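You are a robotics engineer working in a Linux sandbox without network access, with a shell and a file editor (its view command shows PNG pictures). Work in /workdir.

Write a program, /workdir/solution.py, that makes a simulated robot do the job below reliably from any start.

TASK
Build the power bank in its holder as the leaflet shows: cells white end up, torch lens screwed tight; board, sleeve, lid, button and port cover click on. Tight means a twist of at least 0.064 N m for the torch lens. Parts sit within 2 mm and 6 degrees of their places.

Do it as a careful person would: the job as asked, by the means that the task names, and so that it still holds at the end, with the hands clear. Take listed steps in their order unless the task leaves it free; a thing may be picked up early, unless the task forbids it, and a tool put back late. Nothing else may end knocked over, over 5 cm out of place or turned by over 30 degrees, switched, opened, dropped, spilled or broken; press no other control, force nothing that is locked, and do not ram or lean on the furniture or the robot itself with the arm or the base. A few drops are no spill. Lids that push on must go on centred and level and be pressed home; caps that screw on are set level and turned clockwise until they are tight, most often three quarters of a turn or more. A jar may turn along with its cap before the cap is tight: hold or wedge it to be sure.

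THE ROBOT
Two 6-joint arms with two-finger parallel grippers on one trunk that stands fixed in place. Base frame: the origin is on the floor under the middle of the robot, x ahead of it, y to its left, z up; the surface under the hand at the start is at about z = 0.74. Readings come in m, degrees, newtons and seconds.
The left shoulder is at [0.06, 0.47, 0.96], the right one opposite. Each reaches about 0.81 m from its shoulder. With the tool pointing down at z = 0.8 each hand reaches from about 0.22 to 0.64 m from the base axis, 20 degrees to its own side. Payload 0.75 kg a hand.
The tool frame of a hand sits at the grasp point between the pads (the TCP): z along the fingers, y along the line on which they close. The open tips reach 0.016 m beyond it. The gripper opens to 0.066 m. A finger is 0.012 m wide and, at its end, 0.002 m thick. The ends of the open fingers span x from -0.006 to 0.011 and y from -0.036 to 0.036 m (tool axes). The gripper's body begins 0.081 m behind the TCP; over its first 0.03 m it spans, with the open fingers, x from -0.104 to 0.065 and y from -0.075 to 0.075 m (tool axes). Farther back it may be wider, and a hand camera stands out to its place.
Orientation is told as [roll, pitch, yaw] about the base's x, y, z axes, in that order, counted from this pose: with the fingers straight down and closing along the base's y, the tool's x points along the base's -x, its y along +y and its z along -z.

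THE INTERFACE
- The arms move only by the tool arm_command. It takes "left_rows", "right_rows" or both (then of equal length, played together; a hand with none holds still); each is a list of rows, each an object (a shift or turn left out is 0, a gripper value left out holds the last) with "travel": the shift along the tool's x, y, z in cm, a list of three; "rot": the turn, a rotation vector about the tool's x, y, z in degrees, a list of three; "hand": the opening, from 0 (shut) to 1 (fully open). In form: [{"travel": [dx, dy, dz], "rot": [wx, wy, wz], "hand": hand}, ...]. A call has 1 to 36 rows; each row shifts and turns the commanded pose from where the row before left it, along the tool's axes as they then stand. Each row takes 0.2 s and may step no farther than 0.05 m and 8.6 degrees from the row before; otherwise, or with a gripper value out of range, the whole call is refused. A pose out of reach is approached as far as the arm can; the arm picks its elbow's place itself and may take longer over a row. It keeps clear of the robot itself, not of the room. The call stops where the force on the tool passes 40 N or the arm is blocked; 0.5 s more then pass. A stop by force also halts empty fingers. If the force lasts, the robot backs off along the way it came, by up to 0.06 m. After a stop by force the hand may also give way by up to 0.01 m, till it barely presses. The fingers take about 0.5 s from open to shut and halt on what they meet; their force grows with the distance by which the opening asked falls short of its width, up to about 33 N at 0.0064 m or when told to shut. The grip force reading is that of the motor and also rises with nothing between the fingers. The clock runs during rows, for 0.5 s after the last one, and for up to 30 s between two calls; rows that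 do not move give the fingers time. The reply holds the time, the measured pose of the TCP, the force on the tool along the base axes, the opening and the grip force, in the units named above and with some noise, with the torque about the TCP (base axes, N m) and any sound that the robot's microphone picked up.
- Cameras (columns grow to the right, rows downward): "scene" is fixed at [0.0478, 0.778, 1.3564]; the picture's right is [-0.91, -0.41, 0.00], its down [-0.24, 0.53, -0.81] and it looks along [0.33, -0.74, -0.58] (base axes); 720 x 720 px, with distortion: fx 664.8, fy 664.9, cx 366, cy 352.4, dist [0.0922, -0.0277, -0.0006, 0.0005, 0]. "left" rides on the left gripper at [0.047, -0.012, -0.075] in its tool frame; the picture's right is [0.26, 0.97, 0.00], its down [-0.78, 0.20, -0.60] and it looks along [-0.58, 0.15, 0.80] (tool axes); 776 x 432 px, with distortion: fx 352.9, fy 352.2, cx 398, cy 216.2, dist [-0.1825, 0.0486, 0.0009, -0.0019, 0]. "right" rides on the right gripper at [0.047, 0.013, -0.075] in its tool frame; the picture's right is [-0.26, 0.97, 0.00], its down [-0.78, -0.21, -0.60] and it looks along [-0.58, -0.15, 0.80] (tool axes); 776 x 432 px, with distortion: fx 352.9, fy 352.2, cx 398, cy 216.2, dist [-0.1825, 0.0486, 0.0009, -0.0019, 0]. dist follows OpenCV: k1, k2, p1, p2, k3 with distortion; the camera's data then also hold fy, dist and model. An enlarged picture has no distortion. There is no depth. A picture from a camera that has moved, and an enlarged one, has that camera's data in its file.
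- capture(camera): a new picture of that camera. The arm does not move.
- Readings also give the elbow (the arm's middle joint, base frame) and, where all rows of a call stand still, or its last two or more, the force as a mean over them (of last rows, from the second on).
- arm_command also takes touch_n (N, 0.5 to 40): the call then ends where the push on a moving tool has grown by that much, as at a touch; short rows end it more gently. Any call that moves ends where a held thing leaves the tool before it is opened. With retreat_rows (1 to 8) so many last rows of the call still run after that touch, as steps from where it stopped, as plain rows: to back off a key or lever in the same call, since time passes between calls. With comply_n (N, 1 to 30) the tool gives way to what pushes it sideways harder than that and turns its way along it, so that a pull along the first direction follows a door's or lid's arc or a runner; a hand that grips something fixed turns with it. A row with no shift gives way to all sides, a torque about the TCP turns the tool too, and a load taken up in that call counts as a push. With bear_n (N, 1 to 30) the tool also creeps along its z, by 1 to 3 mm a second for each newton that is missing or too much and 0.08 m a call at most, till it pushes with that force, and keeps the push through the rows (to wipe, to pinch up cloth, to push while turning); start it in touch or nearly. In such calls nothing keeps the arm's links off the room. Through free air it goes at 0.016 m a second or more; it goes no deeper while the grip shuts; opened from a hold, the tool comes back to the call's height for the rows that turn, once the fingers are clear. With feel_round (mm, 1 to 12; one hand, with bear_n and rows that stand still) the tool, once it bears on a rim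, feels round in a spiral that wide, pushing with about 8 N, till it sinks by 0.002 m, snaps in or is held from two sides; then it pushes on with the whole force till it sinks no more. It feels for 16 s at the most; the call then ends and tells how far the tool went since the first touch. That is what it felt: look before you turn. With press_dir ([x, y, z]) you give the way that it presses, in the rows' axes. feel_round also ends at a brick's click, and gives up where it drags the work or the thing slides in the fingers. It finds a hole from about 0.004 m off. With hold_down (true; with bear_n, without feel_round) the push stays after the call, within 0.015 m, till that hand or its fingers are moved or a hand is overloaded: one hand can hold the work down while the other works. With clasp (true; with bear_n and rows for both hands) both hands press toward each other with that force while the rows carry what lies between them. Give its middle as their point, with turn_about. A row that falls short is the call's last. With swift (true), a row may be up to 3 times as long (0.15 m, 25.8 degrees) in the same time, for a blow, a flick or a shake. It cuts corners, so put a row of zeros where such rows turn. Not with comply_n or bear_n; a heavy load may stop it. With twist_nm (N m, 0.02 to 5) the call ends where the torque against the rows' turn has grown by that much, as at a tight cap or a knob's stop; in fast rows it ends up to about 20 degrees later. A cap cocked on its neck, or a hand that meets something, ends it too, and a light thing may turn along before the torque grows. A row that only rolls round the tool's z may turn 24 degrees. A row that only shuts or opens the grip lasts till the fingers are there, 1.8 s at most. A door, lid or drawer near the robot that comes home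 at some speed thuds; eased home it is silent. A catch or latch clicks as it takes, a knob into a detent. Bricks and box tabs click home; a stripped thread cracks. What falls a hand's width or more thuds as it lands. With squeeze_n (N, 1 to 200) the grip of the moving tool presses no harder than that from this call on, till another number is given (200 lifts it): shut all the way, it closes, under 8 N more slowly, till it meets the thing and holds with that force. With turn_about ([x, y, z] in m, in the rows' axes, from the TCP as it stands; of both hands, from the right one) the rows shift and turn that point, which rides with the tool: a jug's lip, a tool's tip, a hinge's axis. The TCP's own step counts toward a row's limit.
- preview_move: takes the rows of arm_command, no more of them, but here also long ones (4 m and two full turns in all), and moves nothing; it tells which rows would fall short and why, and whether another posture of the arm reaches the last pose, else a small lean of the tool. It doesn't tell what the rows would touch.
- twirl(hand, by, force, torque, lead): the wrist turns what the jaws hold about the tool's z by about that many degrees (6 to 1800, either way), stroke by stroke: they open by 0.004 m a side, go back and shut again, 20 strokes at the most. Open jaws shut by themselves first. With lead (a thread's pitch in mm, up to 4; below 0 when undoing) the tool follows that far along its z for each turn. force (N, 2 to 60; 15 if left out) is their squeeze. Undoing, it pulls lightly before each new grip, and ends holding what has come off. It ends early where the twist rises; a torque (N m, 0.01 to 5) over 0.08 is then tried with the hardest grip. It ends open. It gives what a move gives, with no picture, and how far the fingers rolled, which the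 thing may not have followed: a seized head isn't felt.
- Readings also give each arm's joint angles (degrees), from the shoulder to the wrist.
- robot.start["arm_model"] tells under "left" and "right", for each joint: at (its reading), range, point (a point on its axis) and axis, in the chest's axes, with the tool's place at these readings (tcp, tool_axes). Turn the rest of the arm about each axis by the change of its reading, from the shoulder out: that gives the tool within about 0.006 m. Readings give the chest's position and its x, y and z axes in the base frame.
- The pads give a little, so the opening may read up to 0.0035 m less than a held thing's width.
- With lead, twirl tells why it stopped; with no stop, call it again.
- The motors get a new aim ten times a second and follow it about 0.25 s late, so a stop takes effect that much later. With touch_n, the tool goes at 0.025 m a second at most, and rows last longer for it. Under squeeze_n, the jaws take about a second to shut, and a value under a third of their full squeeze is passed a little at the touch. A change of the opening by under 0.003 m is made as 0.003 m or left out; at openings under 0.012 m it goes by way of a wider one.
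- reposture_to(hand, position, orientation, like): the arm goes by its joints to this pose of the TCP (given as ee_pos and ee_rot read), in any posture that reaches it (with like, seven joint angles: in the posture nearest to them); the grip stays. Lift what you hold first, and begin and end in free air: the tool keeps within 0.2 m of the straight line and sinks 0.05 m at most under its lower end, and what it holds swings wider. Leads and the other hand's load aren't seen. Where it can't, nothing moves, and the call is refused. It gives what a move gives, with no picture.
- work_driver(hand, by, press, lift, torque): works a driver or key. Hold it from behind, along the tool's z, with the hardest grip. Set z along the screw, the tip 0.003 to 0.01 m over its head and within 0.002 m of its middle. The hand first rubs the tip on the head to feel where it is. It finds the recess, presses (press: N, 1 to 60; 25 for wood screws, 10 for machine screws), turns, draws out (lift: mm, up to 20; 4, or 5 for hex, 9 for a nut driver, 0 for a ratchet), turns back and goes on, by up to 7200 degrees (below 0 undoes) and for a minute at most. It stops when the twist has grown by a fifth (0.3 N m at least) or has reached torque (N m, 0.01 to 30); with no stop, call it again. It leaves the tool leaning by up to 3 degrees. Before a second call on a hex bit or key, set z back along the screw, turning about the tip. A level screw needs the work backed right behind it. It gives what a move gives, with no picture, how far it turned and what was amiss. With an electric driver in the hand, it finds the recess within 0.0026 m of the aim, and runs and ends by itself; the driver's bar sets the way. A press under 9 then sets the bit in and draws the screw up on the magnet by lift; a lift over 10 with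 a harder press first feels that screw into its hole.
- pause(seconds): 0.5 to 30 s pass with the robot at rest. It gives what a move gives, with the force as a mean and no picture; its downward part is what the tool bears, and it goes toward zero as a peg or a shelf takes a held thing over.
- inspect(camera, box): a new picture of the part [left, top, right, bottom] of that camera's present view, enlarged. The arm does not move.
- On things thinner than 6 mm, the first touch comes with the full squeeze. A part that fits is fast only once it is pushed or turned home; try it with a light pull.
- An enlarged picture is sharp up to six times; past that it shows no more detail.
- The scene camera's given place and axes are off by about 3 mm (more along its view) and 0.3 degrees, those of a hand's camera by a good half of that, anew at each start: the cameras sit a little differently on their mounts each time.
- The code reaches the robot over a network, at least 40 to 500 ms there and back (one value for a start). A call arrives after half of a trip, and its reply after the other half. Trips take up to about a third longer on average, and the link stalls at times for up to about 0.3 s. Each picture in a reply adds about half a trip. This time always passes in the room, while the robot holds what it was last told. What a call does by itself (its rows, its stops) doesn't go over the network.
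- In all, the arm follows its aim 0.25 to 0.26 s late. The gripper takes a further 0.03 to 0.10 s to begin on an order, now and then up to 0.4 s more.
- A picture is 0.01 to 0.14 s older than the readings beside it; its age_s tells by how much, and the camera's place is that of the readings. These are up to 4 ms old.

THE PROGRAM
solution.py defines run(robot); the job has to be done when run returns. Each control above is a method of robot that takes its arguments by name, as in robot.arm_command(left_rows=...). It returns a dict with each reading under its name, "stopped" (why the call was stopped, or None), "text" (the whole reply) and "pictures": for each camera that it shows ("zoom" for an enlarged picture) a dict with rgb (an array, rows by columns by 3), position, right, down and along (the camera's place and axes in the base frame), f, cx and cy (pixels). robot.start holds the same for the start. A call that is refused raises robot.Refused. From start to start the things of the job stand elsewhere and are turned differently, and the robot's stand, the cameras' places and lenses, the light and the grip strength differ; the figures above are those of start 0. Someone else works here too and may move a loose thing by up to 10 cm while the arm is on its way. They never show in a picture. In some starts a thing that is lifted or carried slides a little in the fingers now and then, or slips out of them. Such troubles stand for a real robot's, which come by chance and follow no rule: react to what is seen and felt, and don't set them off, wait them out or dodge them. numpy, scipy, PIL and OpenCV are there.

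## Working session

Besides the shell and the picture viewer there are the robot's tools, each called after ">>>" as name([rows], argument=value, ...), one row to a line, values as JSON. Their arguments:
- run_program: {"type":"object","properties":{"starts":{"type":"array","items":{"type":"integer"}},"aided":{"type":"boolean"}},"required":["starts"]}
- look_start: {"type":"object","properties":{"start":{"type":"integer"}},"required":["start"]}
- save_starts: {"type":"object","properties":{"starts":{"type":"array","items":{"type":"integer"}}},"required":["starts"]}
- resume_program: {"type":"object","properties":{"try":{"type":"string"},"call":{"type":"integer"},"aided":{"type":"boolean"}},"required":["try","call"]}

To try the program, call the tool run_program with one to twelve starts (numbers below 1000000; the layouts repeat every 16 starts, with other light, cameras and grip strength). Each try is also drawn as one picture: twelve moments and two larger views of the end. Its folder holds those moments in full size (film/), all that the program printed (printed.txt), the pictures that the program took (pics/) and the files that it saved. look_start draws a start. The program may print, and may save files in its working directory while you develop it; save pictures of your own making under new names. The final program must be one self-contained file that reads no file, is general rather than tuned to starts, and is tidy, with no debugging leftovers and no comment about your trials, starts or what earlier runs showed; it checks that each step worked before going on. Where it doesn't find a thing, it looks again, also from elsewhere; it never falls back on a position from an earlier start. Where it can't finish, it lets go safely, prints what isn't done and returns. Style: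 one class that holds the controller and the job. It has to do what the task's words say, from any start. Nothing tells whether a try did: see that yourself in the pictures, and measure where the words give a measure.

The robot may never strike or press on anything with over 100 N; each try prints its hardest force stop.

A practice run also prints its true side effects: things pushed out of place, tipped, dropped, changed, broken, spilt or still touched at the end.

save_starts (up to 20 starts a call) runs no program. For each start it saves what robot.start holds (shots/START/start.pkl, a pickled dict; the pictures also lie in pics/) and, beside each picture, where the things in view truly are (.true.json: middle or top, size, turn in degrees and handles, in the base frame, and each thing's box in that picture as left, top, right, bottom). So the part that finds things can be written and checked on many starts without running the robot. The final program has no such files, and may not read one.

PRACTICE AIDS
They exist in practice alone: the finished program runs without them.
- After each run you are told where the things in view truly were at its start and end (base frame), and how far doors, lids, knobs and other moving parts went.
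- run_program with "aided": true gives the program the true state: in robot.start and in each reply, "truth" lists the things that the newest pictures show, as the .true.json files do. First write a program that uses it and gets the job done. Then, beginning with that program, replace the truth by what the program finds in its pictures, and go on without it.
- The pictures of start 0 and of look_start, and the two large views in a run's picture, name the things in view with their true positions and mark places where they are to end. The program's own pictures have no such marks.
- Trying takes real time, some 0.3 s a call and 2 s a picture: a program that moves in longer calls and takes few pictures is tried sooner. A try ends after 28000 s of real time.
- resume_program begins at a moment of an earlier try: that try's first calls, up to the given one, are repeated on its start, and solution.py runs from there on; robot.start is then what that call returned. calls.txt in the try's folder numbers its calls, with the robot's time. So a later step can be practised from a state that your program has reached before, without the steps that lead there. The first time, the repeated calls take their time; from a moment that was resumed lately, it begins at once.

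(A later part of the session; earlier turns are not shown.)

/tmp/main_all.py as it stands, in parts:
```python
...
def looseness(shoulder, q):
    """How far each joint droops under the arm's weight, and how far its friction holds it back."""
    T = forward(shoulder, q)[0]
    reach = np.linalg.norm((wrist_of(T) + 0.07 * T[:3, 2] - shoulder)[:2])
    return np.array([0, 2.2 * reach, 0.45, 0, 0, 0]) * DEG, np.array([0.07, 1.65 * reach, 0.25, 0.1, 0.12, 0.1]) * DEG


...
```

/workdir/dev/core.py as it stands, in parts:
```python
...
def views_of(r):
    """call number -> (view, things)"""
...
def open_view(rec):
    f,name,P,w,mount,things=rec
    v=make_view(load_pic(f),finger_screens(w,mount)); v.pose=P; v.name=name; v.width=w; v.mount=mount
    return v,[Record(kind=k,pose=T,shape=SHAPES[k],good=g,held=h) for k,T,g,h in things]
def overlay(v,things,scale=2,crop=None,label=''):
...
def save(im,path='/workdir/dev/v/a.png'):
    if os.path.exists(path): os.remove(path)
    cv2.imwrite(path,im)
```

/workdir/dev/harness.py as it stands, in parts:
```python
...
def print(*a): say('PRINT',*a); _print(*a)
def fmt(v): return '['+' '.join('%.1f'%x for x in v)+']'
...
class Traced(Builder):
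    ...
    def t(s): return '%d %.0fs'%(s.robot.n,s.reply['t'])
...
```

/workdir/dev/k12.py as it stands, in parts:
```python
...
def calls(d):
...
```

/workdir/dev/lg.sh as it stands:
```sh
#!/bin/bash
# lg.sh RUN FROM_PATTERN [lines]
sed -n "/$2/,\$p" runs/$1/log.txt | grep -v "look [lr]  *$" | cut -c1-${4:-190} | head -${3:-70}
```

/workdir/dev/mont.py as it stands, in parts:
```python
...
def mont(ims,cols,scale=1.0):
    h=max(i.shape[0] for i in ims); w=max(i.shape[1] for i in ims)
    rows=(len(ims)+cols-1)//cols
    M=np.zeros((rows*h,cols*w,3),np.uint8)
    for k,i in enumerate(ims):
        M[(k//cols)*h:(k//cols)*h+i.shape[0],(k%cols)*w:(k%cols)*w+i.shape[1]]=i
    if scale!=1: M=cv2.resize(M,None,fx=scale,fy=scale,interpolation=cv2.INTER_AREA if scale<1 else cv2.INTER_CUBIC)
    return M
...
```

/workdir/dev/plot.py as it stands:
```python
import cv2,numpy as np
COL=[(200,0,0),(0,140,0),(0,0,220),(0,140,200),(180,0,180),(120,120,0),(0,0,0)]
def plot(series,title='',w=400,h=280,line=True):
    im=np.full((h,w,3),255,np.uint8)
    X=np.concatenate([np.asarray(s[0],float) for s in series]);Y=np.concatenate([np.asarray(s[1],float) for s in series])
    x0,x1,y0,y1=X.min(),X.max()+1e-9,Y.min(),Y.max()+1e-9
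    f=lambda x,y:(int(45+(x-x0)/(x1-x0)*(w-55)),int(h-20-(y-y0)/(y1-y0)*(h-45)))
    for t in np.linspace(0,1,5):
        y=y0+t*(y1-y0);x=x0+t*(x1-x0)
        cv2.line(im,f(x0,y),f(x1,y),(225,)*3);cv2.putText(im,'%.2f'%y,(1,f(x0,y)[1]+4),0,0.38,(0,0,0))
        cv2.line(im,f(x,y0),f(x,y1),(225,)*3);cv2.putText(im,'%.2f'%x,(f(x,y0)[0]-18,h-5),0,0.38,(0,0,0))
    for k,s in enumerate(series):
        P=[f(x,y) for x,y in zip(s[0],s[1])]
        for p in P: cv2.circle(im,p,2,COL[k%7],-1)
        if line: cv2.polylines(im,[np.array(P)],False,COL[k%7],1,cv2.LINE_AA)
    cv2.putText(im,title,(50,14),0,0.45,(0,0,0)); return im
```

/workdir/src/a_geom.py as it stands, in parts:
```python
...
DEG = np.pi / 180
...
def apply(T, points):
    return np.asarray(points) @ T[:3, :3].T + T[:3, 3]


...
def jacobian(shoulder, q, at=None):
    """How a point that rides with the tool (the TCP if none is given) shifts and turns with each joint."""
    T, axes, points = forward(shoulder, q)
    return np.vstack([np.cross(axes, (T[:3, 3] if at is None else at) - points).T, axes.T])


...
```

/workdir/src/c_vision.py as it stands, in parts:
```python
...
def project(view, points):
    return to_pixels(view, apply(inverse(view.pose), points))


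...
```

```bash
cd /workdir; for s in 35 36 39 40; do echo == $s; grep -v "look [lr]  *$" runs/027_start$s/log.txt | sed -n '/PLAN sleeve.*direct/,/PLAN lens/p' | grep "^    f\|   !\|REL\|FIN\|PLAN\|PRINT" | cut -c1-130 | awk '/^    f/{split($0,a,"[][ ]+"); if (a[6]<9) print; next} {print}' | head -48; done
```

```text
== 35
48 48s PLAN sleeve [628.3 -250.1 738.6 0.0 0.3 91.0] right direct cost 3.7 lean 40 at [15.0 0.0 75.2] cpu 0.3
    f 71 [2.4 -0.2 5.3 0.0 -0.7 -179.9] F [0.6 0.3 -0.6]
    f 72 [1.0 -0.6 7.7 0.0 -0.3 -179.8] F [2.5 2.8 -2.8]
    f 74 [2.4 -0.9 -2.3 -0.3 -0.5 -179.8] F [-1.3 -0.9 1.7]
    f 75 [2.5 -1.0 -2.4 -0.4 -0.6 -179.9] F [-0.5 -1.4 1.1]
    f 76 [1.6 -0.7 -2.4 -0.5 -0.5 180.0] F [-4.9 -7.5 3.6]
    f 77 [-0.8 0.5 -0.0 -0.2 -0.3 -180.0] F [-2.9 -2.6 3.6]
    f 78 [-1.5 0.3 0.3 -0.1 -0.3 -179.9] F [-3.5 -1.6 3.0]
    f 79 [-1.2 0.1 0.3 -0.2 -0.3 179.9] F [-4.3 -3.4 3.0]
    f 80 [2.2 -1.3 2.8 -0.6 -0.8 -179.9] F [1.9 1.4 -2.7]
    f 82 [-2.7 1.7 4.8 0.3 0.0 179.8] F [1.0 -0.1 4.3]
    f 83 [-2.2 0.9 4.7 -0.0 0.3 179.7] F [-0.8 -0.7 4.8]
    f 84 [0.3 0.1 1.6 0.1 -0.2 -179.9] F [-1.3 -0.6 2.5]
    f 85 [1.9 0.2 0.1 -0.1 -0.4 180.0] F [1.0 0.8 10.4]
   ! 86 ['heard: snap']
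    f 86 [2.6 0.2 -0.8 -0.0 -0.7 179.8] F [4.0 3.9 19.2]
    f 87 [2.2 0.3 -0.8 0.2 -0.8 179.9] F [-1.9 -1.9 -0.7]
    f 88 [0.4 1.3 3.7 0.3 -0.6 -179.9] F [-2.7 -3.2 0.4]
90 143s REL sleeve [-0.2 0.5 1.0 -0.1 -0.0 0.1] sd [0.2 0.2 0.2 0.1 0.1 0.0]
90 143s FIN sleeve True [-0.2 0.5 1.0 -0.1 -0.0 0.1]
90 143s PLAN lid [513.8 -287.9 739.2 -0.0 0.2 86.4] right direct cost 3.4 lean 32 at [15.0 0.0 12.1] cpu 0.3
    f 109 [-0.5 0.6 4.0 -0.0 0.1 -0.1] F [-4.8 -5.0 4.8]
    f 110 [1.6 -0.3 0.8 -0.2 0.0 -0.3] F [-5.9 -4.6 4.6]
    f 111 [1.2 0.7 0.8 -0.1 0.0 -0.1] F [-2.4 -4.0 4.0]
    f 112 [0.8 0.6 0.7 -0.0 -0.1 0.2] F [-2.9 -3.8 2.6]
    f 113 [0.6 0.9 0.7 0.0 -0.3 -0.1] F [-1.7 -3.0 4.6]
    f 114 [1.2 -0.3 0.6 -0.0 -0.1 0.0] F [-1.4 -2.9 2.0]
    f 115 [1.5 -1.1 5.3 -0.1 -0.5 -0.0] F [0.5 0.5 -1.3]
    f 117 [-0.1 0.7 4.2 -0.1 0.2 -0.1] F [-3.9 -4.7 4.3]
    f 118 [-0.5 -0.1 3.4 0.0 0.1 0.2] F [-3.8 -5.5 3.3]
    f 119 [1.2 -0.1 0.4 -0.3 -0.4 0.1] F [1.7 0.6 11.1]
    f 120 [1.5 -0.4 0.1 -0.1 -0.7 0.0] F [1.1 2.5 21.3]
    f 121 [1.9 -0.5 -0.1 -0.1 -0.9 -0.2] F [5.4 5.4 28.9]
   ! 122 ['heard: snap']
    f 122 [3.2 -0.4 -3.7 0.5 -1.5 -0.4] F [7.9 9.6 28.8]
    f 123 [3.0 -0.3 -4.1 0.5 -1.5 -0.4] F [0.6 -0.9 1.8]
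    f 124 [3.0 -0.3 -4.0 0.5 -1.5 -0.4] F [-0.1 -0.1 -0.8]
126 202s REL lid [0.4 -0.2 -0.1 -0.1 -0.1 -0.3] sd [0.1 0.0 0.2 0.2 0.4 0.1]
126 202s FIN lid True [0.4 -0.2 -0.1 -0.1 -0.1 -0.3]
126 202s PLAN lens [401.4 364.8 738.8 -0.4 0.2 -0.3] left direct cost 0.6 lean 0 at [0.0 0.0 8.2] cpu 0.5
== 36
48 52s PLAN sleeve [577.9 -343.1 738.8 -0.2 -0.5 85.6] right direct cost 3.3 lean 40 at [15.0 0.0 75.2] cpu 0.4
    f 82 [-1.8 -1.5 8.7 -0.1 0.4 -179.9] F [-4.0 -0.2 7.9]
    f 83 [-2.5 -1.4 8.2 -0.0 0.6 179.9] F [0.2 0.6 8.1]
    f 84 [-0.3 -1.4 7.4 -0.4 0.2 -180.0] F [-6.6 -6.0 8.1]
    f 85 [-0.3 -1.5 7.2 -0.5 0.3 180.0] F [-4.1 -3.8 6.0]
    f 86 [-0.6 -1.3 7.1 -0.3 0.4 180.0] F [-4.2 -4.2 8.7]
    f 87 [-0.6 -1.1 7.1 -0.3 0.3 -179.9] F [-7.9 -6.5 10.6]
    f 88 [-0.8 -1.1 8.9 -0.3 -0.1 -179.9] F [-1.1 0.0 -2.5]
    f 90 [-4.8 -1.7 8.9 -0.2 0.5 -179.8] F [-1.5 0.8 6.9]
    f 91 [-4.3 -1.7 8.7 -0.2 0.5 -179.9] F [-3.1 0.3 7.4]
    f 92 [-3.8 -1.4 8.1 -0.3 0.4 -179.9] F [-4.6 -2.2 7.2]
    f 93 [-3.9 -1.5 7.7 -0.4 0.5 -179.9] F [-8.4 -2.9 8.4]
    f 94 [-4.1 -1.4 7.7 -0.6 0.6 -179.9] F [-7.4 -4.8 7.9]
    f 95 [-4.2 -1.4 7.7 -0.6 0.5 -179.9] F [-3.3 -2.7 7.8]
    f 98 [-2.6 -1.3 7.4 -0.4 0.3 -179.9] F [-4.0 -1.6 7.1]
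    f 99 [-1.8 -1.1 7.1 -0.7 0.3 -180.0] F [-6.7 -6.3 8.2]
    f 100 [-1.8 -1.0 7.3 -0.6 0.3 180.0] F [-4.4 -2.6 5.0]
    f 101 [-1.4 -1.1 6.9 -0.8 0.4 179.9] F [-9.0 -6.8 7.6]
    f 102 [-1.1 -1.2 6.8 -0.8 0.2 179.9] F [-5.8 -3.9 8.8]
    f 103 [-1.3 -1.1 6.8 -0.9 0.2 179.9] F [-8.0 -6.1 9.4]
    f 104 [-1.2 -1.4 7.2 -0.8 0.1 180.0] F [1.0 0.6 -0.3]
    f 106 [-0.7 -0.7 7.3 -0.9 0.2 180.0] F [-6.9 -5.9 9.1]
    f 107 [0.6 -1.0 5.4 -1.4 0.0 180.0] F [-5.8 -4.0 13.4]
   ! 108 ['heard: snap']
    f 108 [3.6 -2.3 3.2 -1.5 -0.8 -179.6] F [-7.5 -2.8 19.3]
    f 109 [3.3 -2.9 5.3 -2.0 -0.8 -179.6] F [-6.0 -4.0 -1.5]
    f 110 [6.0 1.2 5.8 -1.6 -0.8 -179.7] F [-3.9 -2.9 0.4]
112 182s REL sleeve [3.5 1.4 4.3 1.3 -3.0 0.1] sd [0.2 0.2 0.2 0.1 0.1 0.0]
112 182s FIN sleeve True [3.5 1.4 4.3 1.3 -3.0 0.1]
112 182s PLAN lid [494.6 -317.2 739.6 -0.0 0.0 -87.8] right direct cost 3.5 lean 32 at [15.0 0.0 12.1] cpu 0.3
    f 131 [-0.1 3.5 5.8 0.4 -0.0 0.1] F [-0.4 -1.2 4.8]
    f 133 [0.7 -1.0 1.5 -0.2 -0.0 -0.1] F [-1.3 -1.1 2.0]
    f 134 [0.5 -0.6 1.5 -0.2 -0.1 0.0] F [-4.2 -1.8 2.2]
    f 135 [0.8 -1.1 1.6 -0.2 -0.2 0.2] F [-0.5 -1.9 2.5]
    f 136 [0.2 0.0 1.6 -0.3 -0.1 0.1] F [-3.9 -3.0 2.7]
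    f 137 [0.4 0.2 1.0 -0.1 -0.3 0.1] F [1.8 0.8 11.2]
   ! 138 ['heard: snap']
    f 138 [0.8 -0.1 -0.3 0.0 -0.8 0.2] F [-1.5 -0.3 18.5]
    f 139 [0.6 -0.8 0.6 -0.3 -0.9 0.3] F [-4.9 -3.2 -2.0]
    f 140 [0.2 0.6 0.7 0.2 -0.8 0.2] F [3.9 1.8 -0.6]
142 232s REL lid [0.1 -0.0 0.5 0.1 0.0 0.1] sd [0.1 0.0 0.2 0.2 0.3 0.1]
142 232s FIN lid True [0.1 -0.0 0.5 0.1 0.0 0.1]
142 232s PLAN lens [486.0 252.8 739.0 -0.2 0.4 -0.7] left direct cost 2.3 lean 24 at [0.0 0.0 8.6] cpu 0.4
== 39
66 113s PLAN sleeve [426.3 -40.0 739.2 0.0 0.3 -0.1] left direct cost 5.7 lean 48 at [15.0 0.0 74.7] cpu 0.4
    f 93 [0.6 -0.8 8.7 0.2 0.2 -0.0] F [2.4 -2.2 -1.2]
    f 95 [0.1 -2.0 -0.2 -0.2 0.3 0.0] F [0.3 -0.3 1.2]
    f 96 [0.2 -2.8 -3.2 -0.5 0.5 -0.3] F [-4.3 2.5 0.3]
    f 97 [0.1 -2.5 -3.3 -0.5 0.5 -0.2] F [-5.5 1.6 0.9]
    f 98 [0.7 -1.9 -3.3 -0.8 0.5 -0.0] F [-2.5 1.5 0.8]
    f 99 [0.5 -1.7 -3.2 -0.8 0.5 -0.0] F [-5.0 1.9 1.2]
    f 100 [1.4 -1.8 -2.8 -0.9 0.6 0.1] F [-4.2 3.0 1.4]
    f 101 [1.7 -0.8 3.9 -0.8 0.4 -0.1] F [6.2 -3.2 -1.9]
    f 103 [3.4 -2.0 1.2 -0.4 0.3 -0.2] F [-0.7 0.7 2.8]
    f 104 [1.9 -2.1 1.1 -0.3 0.4 0.0] F [-1.6 0.7 2.5]
    f 105 [1.1 -2.1 1.4 -0.3 0.3 -0.1] F [-4.9 2.9 3.0]
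    f 106 [1.1 -2.0 1.2 -0.5 0.3 -0.1] F [-4.8 2.9 3.1]
    f 107 [0.7 -2.0 1.0 -0.4 -0.0 0.1] F [-4.9 1.6 3.7]
    f 108 [0.8 -2.0 0.8 -0.7 0.3 0.1] F [-4.6 3.7 2.5]
    f 109 [0.8 -1.7 4.4 -0.5 0.4 -0.1] F [3.3 -2.3 -2.6]
    f 111 [3.6 -2.3 2.8 -0.6 0.1 -0.2] F [-6.4 3.0 4.4]
    f 112 [3.3 -2.3 2.9 -0.6 -0.0 -0.1] F [-5.7 2.3 4.8]
    f 113 [2.3 -2.1 3.1 -0.4 -0.0 -0.2] F [-4.1 2.3 3.8]
    f 114 [2.3 -2.1 3.0 -0.5 -0.0 -0.0] F [-6.6 2.9 5.5]
    f 115 [2.4 -2.2 3.0 -0.5 -0.1 -0.1] F [-5.8 3.1 4.5]
    f 116 [2.6 -2.1 2.9 -0.4 -0.1 -0.1] F [-6.8 3.2 5.9]
    f 117 [1.5 -2.5 6.6 -0.4 0.4 -0.1] F [6.6 -5.3 -2.6]
    f 119 [3.1 -0.2 1.7 0.3 0.2 -0.1] F [0.4 -1.0 1.4]
    f 120 [2.9 -0.6 1.4 0.1 -0.1 -0.2] F [0.1 -1.0 1.2]
    f 121 [2.7 -0.6 1.2 -0.1 0.2 -0.1] F [-2.0 -1.5 1.5]
    f 122 [2.0 0.2 2.4 0.1 0.3 -0.1] F [0.7 -2.2 -0.3]
    f 123 [2.2 0.4 1.5 -0.0 -0.1 0.1] F [-1.5 -0.8 3.5]
    f 124 [2.1 0.1 1.6 -0.1 -0.0 0.1] F [-4.9 1.4 4.3]
    f 125 [1.6 0.1 7.0 0.0 0.2 -0.1] F [6.7 -5.1 -2.6]
    f 127 [2.0 0.5 1.7 0.3 0.1 0.1] F [1.8 -1.8 3.3]
    f 128 [1.8 0.0 1.9 0.0 0.0 -0.1] F [0.3 -0.6 2.5]
    f 129 [2.0 0.3 1.9 -0.1 -0.1 0.0] F [-4.7 1.4 5.2]
    f 130 [1.0 0.2 2.3 0.2 0.1 -0.0] F [-3.3 0.3 4.4]
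    f 131 [1.0 0.3 2.4 -0.0 -0.1 0.0] F [-0.6 -0.5 4.3]
    f 132 [0.9 0.0 2.2 0.1 0.2 -0.0] F [-0.1 -0.7 2.8]
    f 133 [0.9 -0.2 1.6 0.2 0.4 -0.0] F [4.0 -4.1 13.8]
   ! 134 ['heard: snap']
    f 134 [1.8 -0.1 0.8 0.6 0.9 0.1] F [7.4 -5.8 18.6]
    f 135 [2.2 0.3 0.5 0.7 0.9 0.2] F [-0.9 -0.5 0.3]
    f 136 [-0.4 1.9 -0.0 0.7 1.2 0.3] F [-1.5 0.0 -0.4]
138 249s REL sleeve [2.9 -0.4 0.3 -1.2 -0.0 0.0] sd [0.0 0.2 0.2 0.1 0.0 0.0]
138 249s FIN sleeve True [2.9 -0.4 0.3 -1.2 -0.0 0.0]
138 249s PLAN lid [443.8 -261.0 738.8 -0.3 0.1 9.5] right relay [426.7 -0.0 740.0 0.0 0.0 -75.0] cost 12.9 lean 16 at [0.0 0.0 12.
    f 158 [0.6 1.2 -0.3 0.3 -0.0 0.1] F [-2.1 -3.9 6.1]
    f 159 [2.6 -1.8 -7.6 -0.6 -0.6 0.1] F [-3.3 -3.3 1.2]
161 295s REL lid [0.9 -0.4 -0.9 -0.1 0.1 0.2] sd [0.1 0.1 0.2 0.2 0.2 0.1]
161 295s PLAN lid [426.6 -1.0 739.1 0.0 0.1 -74.8] left direct cost 5.1 lean 40 at [-15.0 0.0 12.2] cpu 0.3
== 40
48 63s PLAN sleeve [616.3 -447.5 739.0 0.5 0.8 60.7] right direct cost 1.1 lean 16 at [0.0 0.0 75.8] cpu 0.3
    f 75 [-0.0 -1.3 7.2 -0.3 -0.1 -180.0] F [3.6 2.4 -2.4]
    f 78 [-0.8 1.2 4.5 0.1 -0.1 -180.0] F [-1.4 -0.3 4.0]
    f 79 [-1.4 1.6 3.5 0.2 0.3 179.4] F [1.0 0.6 8.1]
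    f 80 [1.1 1.6 2.2 0.2 -0.0 -180.0] F [1.7 1.0 1.2]
    f 81 [1.1 1.6 1.5 0.2 0.1 -180.0] F [2.1 1.3 0.5]
    f 82 [1.4 1.7 0.9 0.1 -0.2 179.9] F [-1.6 -0.7 0.8]
    f 83 [1.6 -0.7 5.0 -0.1 0.0 180.0] F [-3.0 -3.2 6.0]
    f 84 [2.4 -2.4 6.1 -0.2 -0.4 180.0] F [-1.1 -0.4 -2.0]
    f 86 [-1.3 -1.1 6.7 0.2 0.2 -179.8] F [-2.9 -2.7 5.8]
    f 87 [-1.3 -0.7 6.7 0.2 0.1 -179.8] F [-3.1 -2.3 6.5]
    f 88 [-1.1 0.0 6.7 0.1 0.1 -179.9] F [-2.8 -4.3 6.0]
    f 89 [-1.2 0.6 6.7 0.2 0.1 -179.9] F [-2.3 -3.8 6.7]
    f 90 [0.2 -1.2 6.6 0.4 0.3 -179.9] F [-0.9 -1.2 8.1]
    f 91 [0.2 -1.3 6.7 0.1 0.0 -180.0] F [-4.6 -4.3 7.4]
    f 92 [1.1 -2.7 7.5 -0.3 -0.2 180.0] F [0.0 0.9 0.2]
    f 94 [0.0 -0.3 6.8 0.2 0.0 179.8] F [-3.4 -3.2 6.6]
    f 95 [0.3 -0.3 6.5 0.4 0.1 179.9] F [3.7 3.7 11.7]
    f 96 [0.6 -0.4 6.2 0.8 -0.1 179.9] F [0.7 1.6 19.7]
    f 97 [2.1 -5.2 2.4 0.8 -0.7 -179.4] F [1.1 2.1 23.7]
    f 98 [3.9 -7.7 -2.2 1.2 -1.5 -178.7] F [7.8 8.8 29.7]
    f 99 [3.6 -8.7 -1.7 1.8 -1.2 -178.8] F [3.4 3.3 -0.4]
    f 100 [2.5 -5.3 7.8 -0.0 -0.4 -179.9] F [-3.2 -1.3 -0.2]
    f 102 [2.9 2.2 5.3 0.1 0.0 179.3] F [-3.6 -4.8 6.7]
    f 103 [1.5 0.8 5.4 0.2 0.1 180.0] F [-2.9 -2.7 5.5]
    f 104 [-1.6 -1.2 3.7 -0.0 -0.0 -179.6] F [-2.0 -3.4 4.2]
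    f 105 [-1.7 -0.8 3.5 -0.0 -0.1 179.8] F [-5.0 -3.0 4.9]
    f 106 [-1.3 -1.2 2.9 -0.0 -0.1 179.9] F [0.8 0.1 2.4]
    f 107 [-0.0 -1.5 2.6 0.1 -0.0 179.9] F [-1.1 -0.8 3.7]
    f 108 [2.1 -3.4 7.0 -0.2 -0.4 180.0] F [0.6 0.3 -2.2]
    f 110 [0.3 -0.5 6.2 0.2 -0.0 -179.7] F [-5.0 -5.7 5.6]
    f 111 [1.0 -0.2 5.7 0.2 -0.3 -179.6] F [2.5 1.8 12.6]
    f 112 [1.3 -0.0 5.2 0.3 -0.3 -179.5] F [3.8 3.2 19.7]
    f 113 [1.6 0.3 4.8 0.5 -0.5 -179.4] F [5.1 3.3 27.0]
    f 114 [2.8 0.1 3.4 0.8 -0.9 -179.3] F [4.3 5.0 29.6]
    f 115 [3.0 -0.1 3.8 0.9 -0.9 -179.2] F [0.3 0.3 1.7]
    f 118 [-0.9 -1.9 3.0 0.0 -0.2 -179.7] F [-3.3 -0.7 3.2]
    f 119 [-1.5 -1.8 2.8 -0.2 -0.0 -179.9] F [0.9 -0.2 3.7]
    f 120 [-1.3 -1.4 2.4 -0.2 -0.0 -179.8] F [-2.8 -1.9 4.0]
    f 121 [0.4 -1.0 2.7 -0.1 -0.0 -179.8] F [-0.4 0.0 5.7]
    f 122 [2.8 -1.3 2.8 -0.3 -0.2 179.8] F [-3.7 -2.5 2.6]
    f 123 [3.1 -0.9 2.8 -0.3 -0.3 180.0] F [-4.2 -4.5 4.0]
    f 126 [0.1 0.9 2.2 -0.1 -0.2 -179.8] F [-0.4 0.1 1.6]
    f 127 [-0.6 1.8 2.2 -0.2 -0.2 179.6] F [0.9 0.1 2.4]
    f 128 [0.5 1.3 2.1 -0.3 -0.4 180.0] F [-5.2 -3.1 2.3]
    f 129 [0.5 1.3 2.0 -0.1 -0.2 -180.0] F [-2.0 -1.4 3.2]
    f 130 [1.9 -0.3 2.5 -0.1 -0.1 179.9] F [-0.5 -2.1 3.1]
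    f 131 [1.9 -1.3 2.0 -0.2 -0.3 179.8] F [-2.9 -3.1 3.3]
```

```bash
cd /workdir; cat > dev/k20.py <<'E'
import sys; sys.path.insert(0,'/workdir/dev')
from k12 import *
rows=[]
for d in sys.argv[1:]:
    C=calls(d); bad=False
    for c in C:
        if c.r['stopped']: bad=True
        if bad: break
        W=np.r_[c.r[c.h+'_ft_force'],c.r[c.h+'_torque']]; J=jacobian(c.sh,c.q)
        rows.append(np.r_[(c.qs[-1]-c.q+looseness(c.sh,c.q)[0])/DEG,-J.T@W,W[2],len(c.qs)==4])
R=np.array(rows); print(len(R))
ims=[]
for j in range(6):
    m=R[:,12]>8; k=np.polyfit(R[m,j],R[m,6+j],1); k2=np.polyfit(R[~m,j],R[~m,6+j],1); print(j,'K push',k[0]/DEG,k[1],'K free',k2[0]/DEG,k2[1],'res',np.std(R[m,6+j]-np.polyval(k,R[m,j])))
    ims.append(plot([(R[~m,j],R[~m,6+j]),(R[m,j],R[m,6+j])],'j%d tau vs dq'%j,w=440,h=330,line=False))
save(mont(ims,3))
E
python3 dev/k20.py runs/027_start3[2-9] runs/027_start40 runs/026_start16
```

```text
2241
0 K push 42.74212400266389 -0.11509053808496968 K free 7.3784390593104 -0.021056399038338905 res 0.5751595802591741
1 K push 17.896288880344507 9.874789591419736 K free 4.42797510053868 0.38272092599527097 res 4.429689991732709
2 K push 0.5435591920022538 5.584042605017492 K free 0.6300149561392766 0.030217963211843703 res 3.3782857126818655
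3 K push 24.867265336567527 -0.25784813696321135 K free 0.3721224534478257 0.0013163730899322882 res 0.9177980604516086
4 K push 7.204227432632856 0.4577162769424079 K free -0.21433865807110794 -0.13597214098842061 res 1.4197051558272202
5 K push 0.028630743695821755 0.009201942624930008 K free -0.0009217246468887204 0.0029016463587773745 res 0.07591538276186632
```

View /workdir/dev/v/a.png

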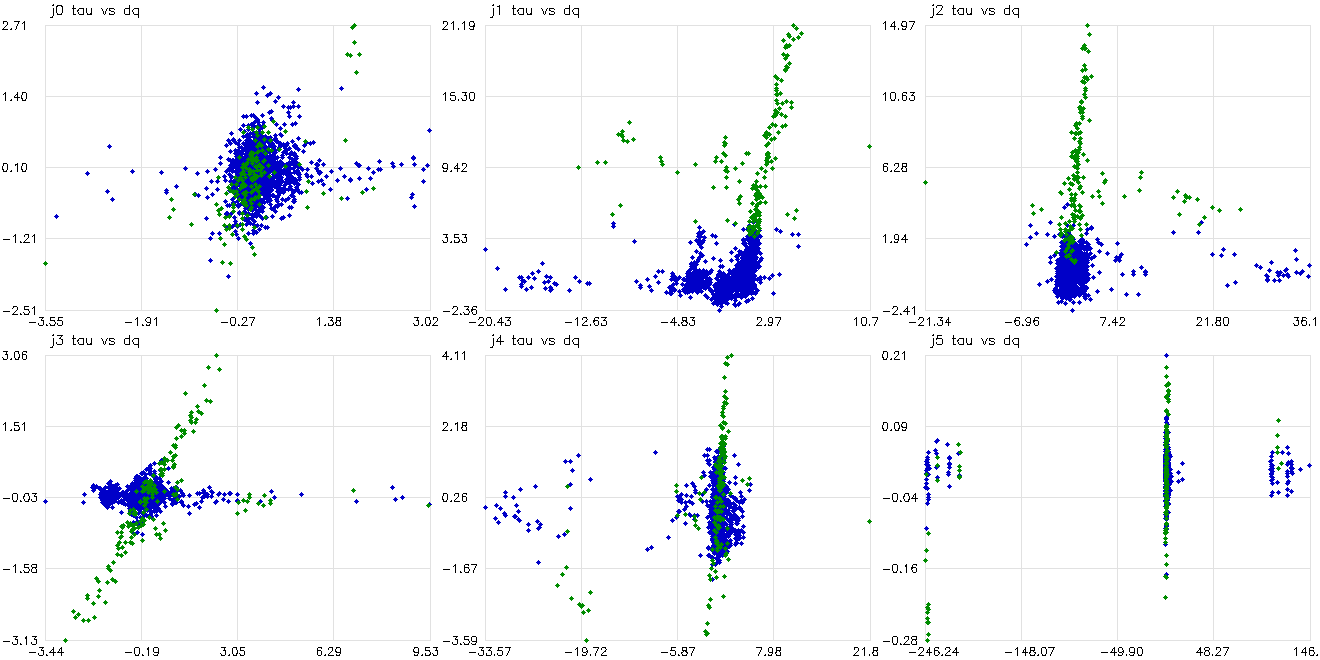

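```bash
cd /workdir; cat > dev/k21.py <<'E'
import sys; sys.path.insert(0,'/workdir/dev')
from k12 import *
for d in sys.argv[1:]:
    C=calls(d); out=[]
    for c in C:
        e=(c.qs[-1]-c.q+looseness(c.sh,c.q)[0])/DEG
        if (np.abs(e[[0,1,2,3,4,5]])>(2.5,7,5,4,4,4)).any() or c.r['stopped']: out.append('%d%s%s%s'%(c.n,c.h[0],fmt(e),' STOP '+c.r['stopped'][:60] if c.r['stopped'] else ''))
    print(d,len(out),out[:4])
E
python3 dev/k21.py runs/027_start* runs/026_start16; grep -h "   !" runs/027_start*/log.txt | sed 's/^ *! [0-9]* //' | cut -c1-150 | sed 's/[0-9.]\+/N/g' | sort | uniq -c | sort -rn | head
```

```text
runs/027_start32 2 ['248l[-0.2 -1.5 1.9 -0.5 -1.9 86.7] STOP stopped in row 5 (left hand): the torque grew by the amount ', '260l[-0.6 -0.9 2.2 -0.5 -1.2 103.6] STOP stopped in row 4 (left hand): the held thing left the tool; ']
runs/027_start33 52 ['182l[-2.5 -17.1 30.9 8.4 -25.6 -244.6]', '183l[-2.5 -17.4 31.5 8.3 -25.9 -244.5]', '185l[-3.6 -12.9 25.8 9.5 -21.8 -246.2]', '186l[-3.4 -15.8 31.3 9.5 -25.9 -245.5]']
runs/027_start34 0 []
runs/027_start35 22 ['161l[0.9 1.9 -2.7 -1.1 1.6 -234.9]', '162l[0.9 1.9 -2.6 -1.1 1.5 -234.8]', '164l[1.1 2.7 -1.4 -0.8 0.9 -235.1]', '165l[1.3 3.2 -2.6 -0.5 2.5 -234.2]']
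runs/027_start36 2 ['272l[22.4 5.5 -9.3 -80.8 7.7 163.9] STOP stopped in row 3 (left hand): the torque grew by the amount ', '284l[13.0 22.1 -39.3 -50.5 53.1 96.6] STOP stopped in row 11 (left hand): the held thing left the tool;']
runs/027_start37 31 ['286l[0.7 -5.2 7.4 -0.8 -9.1 -222.6]', '288l[0.0 -1.8 3.5 0.1 -4.6 -222.8]', '289l[1.1 -1.9 3.2 -1.3 -4.6 -222.0]', '290l[1.4 -0.5 0.1 -1.4 -2.1 -221.5]']
runs/027_start38 26 ['229l[0.0 -3.9 6.5 0.5 -7.2 -211.9]', '231l[-0.2 -0.8 1.8 0.9 -2.0 -212.0]', '232l[0.8 -2.0 3.6 -0.4 -3.3 -211.0]', '233l[1.2 -0.8 3.7 -0.7 -2.6 -210.5]']
runs/027_start39 0 []
runs/027_start40 1 ['338r[1.1 3.8 -4.7 0.1 5.3 4.7] STOP stopped in row 23 (right hand): the held thing left the tool']
runs/027_start41 1 ['58r[-0.0 -0.9 -0.2 0.3 -0.2 -0.4] STOP stopped in row 4 (right hand): the held thing left the tool;']
runs/027_start42 0 []
runs/027_start45 84 ['178r[0.8 3.3 0.8 -3.3 -1.4 4.9]', '180r[0.9 9.2 0.2 -10.0 -3.8 13.6]', '182r[1.0 10.4 0.1 -10.5 -3.2 14.1]', '183r[1.1 11.2 0.2 -9.9 -3.1 13.3]']
runs/026_start16 1 ['349l[0.1 -0.4 -1.8 -0.1 3.7 0.3] STOP stopped in row 3 (left hand): it sank and bears again, or is']
     21 ['left hand out of reach, approached as far as the arm can: row N (row N: joint N at its end (N is at the shoulder); short by N m and N degrees)
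     13 ['heard: snap']
      6 ['left hand out of reach, approached as far as the arm can: row N (row N: joint N, N at its end (N is at the shoulder); short by N m and N degre
      5 ["right hand out of reach, approached as far as the arm can: row N (row N: the arm would meet the robot's body; short by N m and N degrees)"]
      4 ['left hand out of reach, approached as far as the arm can: row N (row N: joint N at its end (N is at the shoulder); short by N m and N degree
      3 ['stopped in row N (left hand): the torque grew by the amount asked; the commanded pose is now the measured one']
      2 ['stopped in row N (right hand): the held thing left the tool; the commanded pose is now the measured one']
      2 ['stopped in row N (left hand): the held thing left the tool; the commanded pose is now the measured one']
      2 ['right hand out of reach, approached as far as the arm can: row N (row N: the arm is stretched; short by N m and N degrees)']
      2 ['left hand out of reach, approached as far as the arm can: row N (row N: the arm is stretched; short by N m and N degrees)']
```

```bash
cd /workdir; for s in 33 35 37 38 45 40; do echo == $s; grep -n "   !" runs/027_start$s/log.txt | grep -v snap | cut -c1-260 | head -3; done; dev/lg.sh 027_start33 "attach lens" 22; python3 - <<'E'
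import sys; sys.path.insert(0,'/workdir/dev')
from k12 import *
for d,ns in (('runs/027_start33',range(179,184)),('runs/027_start35',range(158,163)),('runs/027_start45',range(174,181))):
  for c in calls(d):
    if c.n in ns: print(c.n,len(c.qs),fmt(c.q0/DEG),'->',fmt(c.qs[-1]/DEG),'got',fmt(c.q/DEG),c.r[c.h+'_joint angles'])
E
```

```text
== 33
97:   ! 182 ['left hand out of reach, approached as far as the arm can: row 13 (row 13: joint 6 at its end (1 is at the shoulder); short by 0.001 m and 4.0 degrees)']
99:   ! 186 ['left hand out of reach, approached as far as the arm can: row 1 (row 1: joint 6 at its end (1 is at the shoulder); short by 0.015 m and 1.0 degrees)']
100:   ! 187 ['left hand out of reach, approached as far as the arm can: row 1 (row 1: joint 6 at its end (1 is at the shoulder); short by 0.017 m and 2.0 degrees)']
== 35
97:   ! 161 ['left hand out of reach, approached as far as the arm can: row 12 (row 12: joint 6 at its end (1 is at the shoulder); short by 0.002 m and 3.0 degrees)']
101:   ! 174 ['left hand out of reach, approached as far as the arm can: row 2 (row 2: joint 6 at its end (1 is at the shoulder); short by 0.002 m and 5.0 degrees)']
105:   ! 184 ['left hand out of reach, approached as far as the arm can: row 1 (row 1: joint 6 at its end (1 is at the shoulder); short by 0.003 m and 7.0 degrees)']
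== 37
144:   ! 286 ['left hand out of reach, approached as far as the arm can: row 4 (row 4: joint 6 at its end (1 is at the shoulder); short by 0.002 m and 5.0 degrees)']
149:   ! 297 ['left hand out of reach, approached as far as the arm can: row 34 (row 34: joint 6 at its end (1 is at the shoulder); short by 0.001 m and 5.0 degrees)']
153:   ! 306 ['left hand out of reach, approached as far as the arm can: row 1 (row 1: joint 6 at its end (1 is at the shoulder); short by 0.001 m and 6.0 degrees)']
== 38
143:   ! 229 ['left hand out of reach, approached as far as the arm can: row 2 (row 2: joint 6 at its end (1 is at the shoulder); short by 0.002 m and 3.0 degrees)']
147:   ! 240 ['left hand out of reach, approached as far as the arm can: row 31 (row 31: joint 6 at its end (1 is at the shoulder); short by 0.002 m and 5.0 degrees)']
152:   ! 250 ['left hand out of reach, approached as far as the arm can: row 1 (row 1: joint 6 at its end (1 is at the shoulder); short by 0.001 m and 7.0 degrees)']
== 45
114:   ! 178 ["right hand out of reach, approached as far as the arm can: row 4 (row 4: the arm would meet the robot's body; short by 0.012 m and 0.0 degrees)"]
116:   ! 180 ["right hand out of reach, approached as far as the arm can: row 2 (row 2: the arm would meet the robot's body; short by 0.005 m and 0.0 degrees)"]
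118:   ! 182 ["right hand out of reach, approached as far as the arm can: row 4 (row 4: the arm would meet the robot's body; short by 0.004 m and 1.0 degrees)"]
== 40
215:   ! 338 ['stopped in row 23 (right hand): the held thing left the tool; the commanded pose is now the measured one']
169 372s attach lens width 26.2 33.0
171 374s look l lens:57/0.77/1 hand[0.9 -0.4 -0.8 -0.1 -0.5 0.0]
173 382s look l lid?:65/0.32/3 lens:57/0.74/0 hand[0.7 -0.5 -0.5 0.3 -0.8 -0.0]
175 384s look l lens:57/0.89/0 hand[0.6 -0.5 -0.4 0.6 -1.1 -0.1]
    f 176 [-1.3 0.8 3.4 -0.2 0.3 59.9] F [-3.0 2.4 4.8] M [0.01, 0.0, -0.01] w 0.0262 32.6
    f 177 [-0.7 0.3 3.4 -0.0 0.1 59.9] F [-3.6 2.6 3.7] M [-0.03, 0.02, -0.06] w 0.0262 33.4
    f 178 [-0.3 -0.0 3.4 -0.2 0.1 59.9] F [-3.0 2.5 3.5] M [-0.06, -0.01, 0.0] w 0.0262 32.8
    f 179 [1.3 0.5 1.0 0.2 0.3 -50.0] F [-2.5 1.4 3.0] M [0.01, 0.03, 0.0] w 0.0262 6.7
    f 180 [1.5 0.8 0.8 0.3 0.4 -50.0] F [-0.2 0.5 0.9] M [0.05, 0.07, 0.01] w 0.0363 0.1
   ! 182 ['left hand out of reach, approached as far as the arm can: row 13 (row 13: joint 6 at its end (1 is at the shoulder); short by 0.001 m and 4.0 degrees)']
184 405s look l lens:71/0.66/2 
   ! 186 ['left hand out of reach, approached as far as the arm can: row 1 (row 1: joint 6 at its end (1 is at the shoulder); short by 0.015 m and 1.0 degrees)']
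   ! 187 ['left hand out of reach, approached as far as the arm can: row 1 (row 1: joint 6 at its end (1 is at the shoulder); short by 0.017 m and 2.0 degrees)']
   ! 188 ['left hand out of reach, approached as far as the arm can: row 1 (row 1: joint 6 at its end (1 is at the shoulder); short by 0.008 m and 1.0 degrees)']
   ! 189 ['left hand out of reach, approached as far as the arm can: row 1 (row 1: joint 6 at its end (1 is at the shoulder); short by 0.011 m and 1.0 degrees)']
   ! 190 ['left hand out of reach, approached as far as the arm can: row 1 (row 1: joint 6 at its end (1 is at the shoulder); short by 0.009 m and 1.0 degrees)']
190 413s steer [1.0 -3.0 5.9 1.2 -1.9 -118.6] [3.8 -2.4 5.5 -0.3 -1.1 -118.5] [6.5 -2.2 4.7 -0.7 0.1 -118.3] [8.6 -6.2 -13.6 -1.3 1.8 -118.4] [10.0 -10.6 -12.7 -2.4 3.3 -118.6] [11.5 -14.4 -
191 416s attach lens width 0.0 26.0
    f 192 [-7.4 4.0 3.7 0.3 -0.1 -0.2] F [-1.5 1.7 -0.3] M [-0.07, -0.1, 0.02] w 0.0359 0.1
   ! 193 ['left hand out of reach, approached as far as the arm can: row 2 (row 2: the arm is stretched; short by 0.003 m and 4.0 degrees)']
   ! 194 ['left hand out of reach, approached as far as the arm can: row 6 (row 6: joint 6 at its end (1 is at the shoulder); short by 0.003 m and 5.0 degrees)']
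195 422s look l lens:72/0.61/0 
179 24 [-34.9 44.2 58.5 -1.9 67.8 9.5] -> [-32.6 57.3 32.8 -8.9 92.2 121.6] got [-32.7 58.0 32.6 -8.7 92.4 121.2] [32.7, 58.0, 0.0, 32.7, 8.6, 92.4, -121.3]
180 4 [-32.7 58.0 32.6 -8.7 92.4 121.2] -> [-32.6 57.3 32.8 -8.9 92.2 121.6] got [-32.7 58.1 32.4 -8.6 92.4 121.2] [32.7, 58.0, 0.0, 32.7, 8.6, 92.3, -121.3]
181 4 [-32.7 58.1 32.4 -8.6 92.4 121.2] -> [-32.8 57.7 29.2 -8.7 94.9 120.7] got [-32.7 58.6 29.2 -8.6 95.0 120.8] [32.7, 58.5, 0.0, 29.3, 8.6, 94.9, -120.8]
182 37 [-32.7 58.6 29.2 -8.6 95.0 120.8] -> [-37.6 46.4 47.9 6.2 79.4 -69.6] got [-35.1 64.8 17.4 -2.1 104.9 175.0] [35.1, 64.7, 0.0, 17.6, 2.1, 104.9, -175.1]
183 2 [-35.1 64.8 17.4 -2.1 104.9 175.0] -> [-37.6 46.4 47.9 6.2 79.4 -69.6] got [-35.1 65.1 16.8 -2.0 105.2 175.0] [35.1, 64.7, 0.0, 17.5, 2.1, 104.9, -175.1]
158 26 [-43.4 47.3 51.5 -0.6 77.6 -0.3] -> [-44.4 43.2 55.4 1.0 74.6 118.6] got [-44.4 45.0 56.2 1.0 74.3 118.4] [44.4, 45.1, 0.0, 56.0, -1.0, 74.4, -118.4]
159 4 [-44.4 45.0 56.2 1.0 74.3 118.4] -> [-44.4 43.2 55.4 1.0 74.6 118.6] got [-44.4 45.0 56.1 0.9 74.8 118.6] [44.4, 45.0, 0.0, 56.1, -1.0, 74.7, -118.7]
160 4 [-44.4 45.0 56.1 0.9 74.8 118.6] -> [-44.5 42.4 53.9 0.9 76.8 118.6] got [-44.4 44.5 55.2 0.9 76.4 118.6] [44.4, 44.6, 0.0, 55.1, -1.0, 76.4, -118.7]
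161 37 [-44.4 44.5 55.2 0.9 76.4 118.6] -> [-43.4 45.3 51.9 -0.2 77.7 -60.5] got [-44.4 44.6 55.0 0.9 76.1 174.3] [44.4, 44.6, 0.0, 54.9, -1.0, 76.1, -174.4]
162 2 [-44.4 44.6 55.0 0.9 76.1 174.3] -> [-43.4 45.3 51.9 -0.2 77.7 -60.5] got [-44.4 44.6 54.9 0.9 76.2 174.3] [44.4, 44.6, 0.0, 55.0, -1.0, 76.1, -174.4]
175 37 [53.0 58.0 37.7 22.7 59.0 136.8] -> [61.6 14.3 105.0 -21.3 50.8 -0.2] got [61.3 15.9 105.0 -20.8 51.0 -0.5] [61.3, 15.8, 0.0, 105.1, -20.8, 51.0, -0.5]
176 23 [61.3 15.9 105.0 -20.8 51.0 -0.5] -> [67.9 6.8 136.2 -49.8 41.2 -57.3] got [67.1 6.6 136.0 -49.2 41.0 -58.9] [67.2, 6.6, 0.0, 136.0, -49.1, 41.0, -58.9]
178 6 [67.1 6.6 136.0 -49.2 41.0 -58.9] -> [68.0 15.6 137.1 -59.0 35.6 -45.2] got [67.2 12.9 136.7 -55.7 37.0 -50.1] [67.2, 12.8, 0.0, 136.8, -55.8, 37.0, -50.1]
180 6 [67.2 12.9 136.7 -55.7 37.0 -50.1] -> [67.9 21.7 136.6 -66.3 32.8 -36.3] got [67.0 13.1 136.8 -56.2 36.7 -49.9] [67.0, 13.1, 0.0, 136.8, -56.2, 36.7, -50.0]
```

```bash
cd /workdir; for s in 36 39 40 38; do echo == $s; dev/lg.sh 027_start$s "PLAN lens" 400 170 | grep -v "look [lr] [a-z]*?*:[0-9/.]* *$" | awk '/PRINT/{n++} n<2' | head -34; done
```

```text
== 36
142 232s PLAN lens [486.0 252.8 739.0 -0.2 0.4 -0.7] left direct cost 2.3 lean 24 at [0.0 0.0 8.6] cpu 0.4
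155 274s steer [-1.2 -1.2 0.7 -0.3 0.1 -0.1]
156 276s attach lens width 26.0 33.3
158 277s look l lens?:55/0.42/0 hand[0.0 0.0 0.0 0.0 0.0 0.0]
160 279s look l lens?:55/0.45/0 hand[0.0 0.0 0.0 0.0 0.0 0.0]
PRINT Trying again: the lens isn't where it should be.
163 287s PLAN lens [487.6 253.1 740.0 0.1 0.1 -0.0] left direct cost 2.3 lean 24 at [0.0 0.0 8.6] cpu 0.3
175 319s steer [-0.4 0.5 -1.5 0.0 0.1 0.1] [-1.0 0.4 -0.1 -0.0 0.2 0.1]
176 320s attach lens width 26.0 33.0
178 322s look l lens?:55/0.42/0 hand[0.0 0.0 0.0 0.0 0.0 0.0]
180 323s look l lens?:55/0.09/6 hand[0.0 0.0 0.0 0.0 0.0 0.0]
== 39
189 355s PLAN lens [451.8 341.0 738.9 -0.3 0.4 -5.7] left direct cost 2.4 lean 24 at [0.0 0.0 8.6] cpu 0.3
201 387s steer [0.1 2.7 -0.8 -0.1 0.4 0.1] [1.1 1.4 0.8 -0.1 0.0 0.1]
202 388s attach lens width 25.8 32.9
204 390s look l lens:55/0.62/1 hand[0.5 -0.5 -0.3 0.2 -0.3 -0.0]
207 402s look l lens?:53/0.42/6 hand[0.5 -0.5 -0.3 0.2 -0.3 -0.0]
209 404s look l lens?:53/0.17/7 hand[0.5 -0.5 -0.3 0.2 -0.3 -0.0]
PRINT Trying again: the lens isn't where it should be.
262 472s SURVEY deep[475 101] blue[ 464 -140] red[ 552 -140] holder[587  49] shallow[ 460 -376] rack[597 255] sleeve[586  49] lid[587  50] board[ 640 -141] cell[501 254] 
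308 534s SURVEY deep[475 101] blue[ 464 -140] red[ 552 -140] holder[587  49] shallow[ 460 -376] rack[597 255] sleeve[587  49] lid[587  50] board[ 640 -141] cell[501 254] 
Traceback (most recent call last):
  File "solution.py", line 1637, in install
    self.seat(carry)
    ~~~~~~~~~^^^^^^^
  File "solution.py", line 1579, in seat
    self.confirm(arm, arm.held)
    ~~~~~~~~~~~~^^^^^^^^^^^^^^^
  File "solution.py", line 1471, in confirm
    raise RuntimeError(f"the {thing.kind} isn't where it should be")
RuntimeError: the lens isn't where it should be

During handling of the above exception, another exception occurred:

Traceback (most recent call last):
  File "solution.py", line 1829, in run
    try: s.build()
         ~~~~~~~^^
  File "solution.py", line 1744, in build
    self.install(kind, base, at)
    ~~~~~~~~~~~~^^^^^^^^^^^^^^^^
  File "solution.py", line 1816, in install
    s.checkpoint(kind); super().install(kind,*a)
                        ~~~~~~~~~~~~~~~^^^^^^^^^
  File "solution.py", line 1647, in install
    self.recover(part)
== 40
174 319s PLAN lens [353.9 163.4 739.0 -0.0 0.1 1.5] left direct cost 2.3 lean 24 at [0.0 0.0 8.6] cpu 0.6
187 362s steer [-0.6 -0.6 1.4 0.1 -0.1 -0.4] [-0.7 1.1 0.2 0.2 0.2 -0.0]
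188 364s attach lens width 25.8 32.5
190 365s look l lens?:55/0.49/1 hand[0.0 0.0 0.0 0.0 0.0 0.0]
192 368s look l lens?:55/0.51/0 hand[0.0 0.0 0.0 0.0 0.0 0.0]
PRINT Trying again: the lens isn't where it should be.
197 379s PLAN lens [355.0 147.9 739.7 0.1 0.1 0.1] left direct cost 2.3 lean 24 at [0.0 0.0 8.6] cpu 0.6
208 410s steer [-0.9 -0.9 1.5 0.1 -0.0 -0.1] [-1.2 -0.9 0.2 0.0 -0.1 0.1]
== 38
181 379s PLAN lens [320.3 347.0 738.9 -0.1 -0.2 -0.5] left direct cost 0.6 lean 0 at [0.0 0.0 8.2] cpu 0.5
192 417s steer [-1.4 0.6 -0.4 0.1 0.3 -0.1]
PRINT Trying again: the fingers missed the lens.
196 424s PLAN lens [395.3 347.7 739.9 -0.0 0.1 -0.0] left direct cost 0.6 lean 0 at [0.0 0.0 8.2] cpu 0.6
206 452s steer [-0.3 -0.5 -1.8 -0.0 0.2 -0.1] [-0.5 0.1 -0.9 0.2 0.1 0.1]
207 454s attach lens width 26.0 28.9
209 456s look l lens:56/0.84/0 hand[0.4 0.3 -0.8 0.1 0.1 0.0]
211 464s look l sleeve?:87/0.14/1 lens:56/0.75/0 hand[0.4 0.3 -0.6 -0.2 -0.6 0.0]
213 467s look l sleeve?:77/0.38/11 lens:56/0.73/0 hand[0.1 0.4 -0.4 -0.2 -0.7 0.0]
    f 215 [-1.3 -0.4 4.4 -0.1 0.1 15.2] F [-0.7 0.5 3.2] M [0.05, 0.04, -0.01] w 0.026 29.0
    f 216 [-1.7 0.0 4.4 -0.1 0.2 15.2] F [-3.3 2.5 4.3] M [-0.01, 0.06, -0.01] w 0.026 29.5
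    f 217 [-1.3 0.6 4.2 -0.0 0.2 15.2] F [-0.7 1.0 3.2] M [-0.01, -0.02, -0.01] w 0.026 29.3
    f 218 [-0.7 -0.3 4.2 -0.1 0.2 15.0] F [-1.0 0.3 3.8] M [0.1, 0.1, 0.01] w 0.026 29.5
    f 219 [-0.1 -1.0 4.4 -0.0 0.2 15.0] F [0.1 0.4 2.8] M [0.04, 0.02, -0.01] w 0.026 29.0
221 482s look l holder?:26/0.12/0 sleeve?:93/0.13/8 lens:55/0.75/2 hand[-0.8 0.6 0.0 -1.0 -3.7 -0.0]
    f 222 [1.6 -0.5 3.1 -0.2 0.2 14.6] F [0.9 -0.5 -0.9] M [0.11, 0.05, 0.0] w 0.026 29.3
    f 223 [-0.0 -1.2 0.8 -0.5 0.5 14.0] F [-2.5 2.1 -0.6] M [0.01, -0.02, -0.01] w 0.026 29.1
    f 224 [0.7 -0.3 -0.2 -0.6 0.4 14.2] F [-1.6 1.7 -1.4] M [-0.03, -0.02, -0.02] w 0.026 29.9
    f 225 [0.4 0.1 1.3 -0.4 0.3 14.4] F [-0.7 0.8 -0.6] M [0.06, 0.03, 0.02] w 0.026 29.2
    f 226 [-1.4 1.9 -2.2 -0.2 0.2 -100.2] F [-2.0 0.7 0.6] M [0.05, 0.04, 0.04] w 0.0263 9.8
    f 227 [-0.8 2.0 -1.3 -0.1 0.2 -100.4] F [-5.4 3.0 -1.1] M [-0.05, -0.05, -0.01] w 0.0364 0.0
   ! 229 ['left hand out of reach, approached as far as the arm can: row 2 (row 2: joint 6 at its end (1 is at the shoulder); short by 0.002 m and 3.0 degrees)']
230 503s look l sleeve?:43/0.37/1 lens:69/0.96/4 
236 517s steer [-3.3 2.3 6.6 -2.8 -0.1 -148.2] [-1.8 4.6 6.9 -2.5 1.0 -147.4] [-4.0 7.6 -6.6 -0.4 0.1 -147.5] [-6.9 5.5 -8.1 -0.3 0.4 -147.7] [-7.2 6.3 -8.2 0.2 0.2 -147.
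237 521s attach lens width 0.3 2.7
   ! 240 ['left hand out of reach, approached as far as the arm can: row 31 (row 31: joint 6 at its end (1 is at the shoulder); short by 0.002 m and 5.0 degrees)']
241 535s look l sleeve?:87/0.37/3 lens:54/0.89/6 
247 549s steer [-4.1 7.6 5.7 -0.7 -1.7 -123.2] [-3.4 7.6 5.3 -1.2 -1.3 -123.0] [-3.1 8.3 1.3 -1.5 -1.0 -122.8] [-2.4 7.1 2.8 -2.0 -0.9 -122.9] [-2.5 7.2 3.6 -1.9 -0.8 -12
248 552s attach lens width 25.2 6.8
    f 249 [1.6 -2.6 0.8 -0.7 1.8 0.0] F [1.2 -1.1 1.6] M [0.02, 0.04, -0.02] w 0.0361 0.0
   ! 250 ['left hand out of reach, approached as far as the arm can: row 1 (row 1: joint 6 at its end (1 is at the shoulder); short by 0.001 m and 7.0 degrees)']
252 561s look l sleeve?:112/0.44/1 lens:67/0.84/4 
258 575s steer [13.6 11.0 7.2 0.4 -0.9 -0.1] [11.0 11.2 6.4 0.1 -1.3 -0.1] [9.1 11.4 5.3 0.2 -1.0 -0.1] [8.1 11.5 4.8 0.3 -0.8 0.0] [10.2 11.3 5.8 -0.1 -1.2 0.1] [8.2 11.
259 582s attach lens width 21.1 5.2
```

```bash
cd /workdir; python3 - <<'E'
import sys; sys.path.insert(0,'dev')
from core import *
ims=[]
for run,ns in (('runs/027_start36',(154,158,160)),('runs/027_start39',(204,207,209)),('runs/027_start38',(213,221,230))):
  V=views_of(run)
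  for n in ns:
    n=min(V,key=lambda m:abs(m-n)); v,th=open_view(V[n]); l=[t for t in th if t.kind=='lens'][0]
    c=project(v,apply(l.pose,(0,0,0.008))).astype(int); x0,y0=np.clip(c-(100,70),0,v.size-(200,140))
    ims.append(overlay(v,th,2.5,(x0,y0,x0+200,y0+140),'%s %d'%(run[-2:],n)))
save(mont(ims,3))
E
```

```text
(no output)
```

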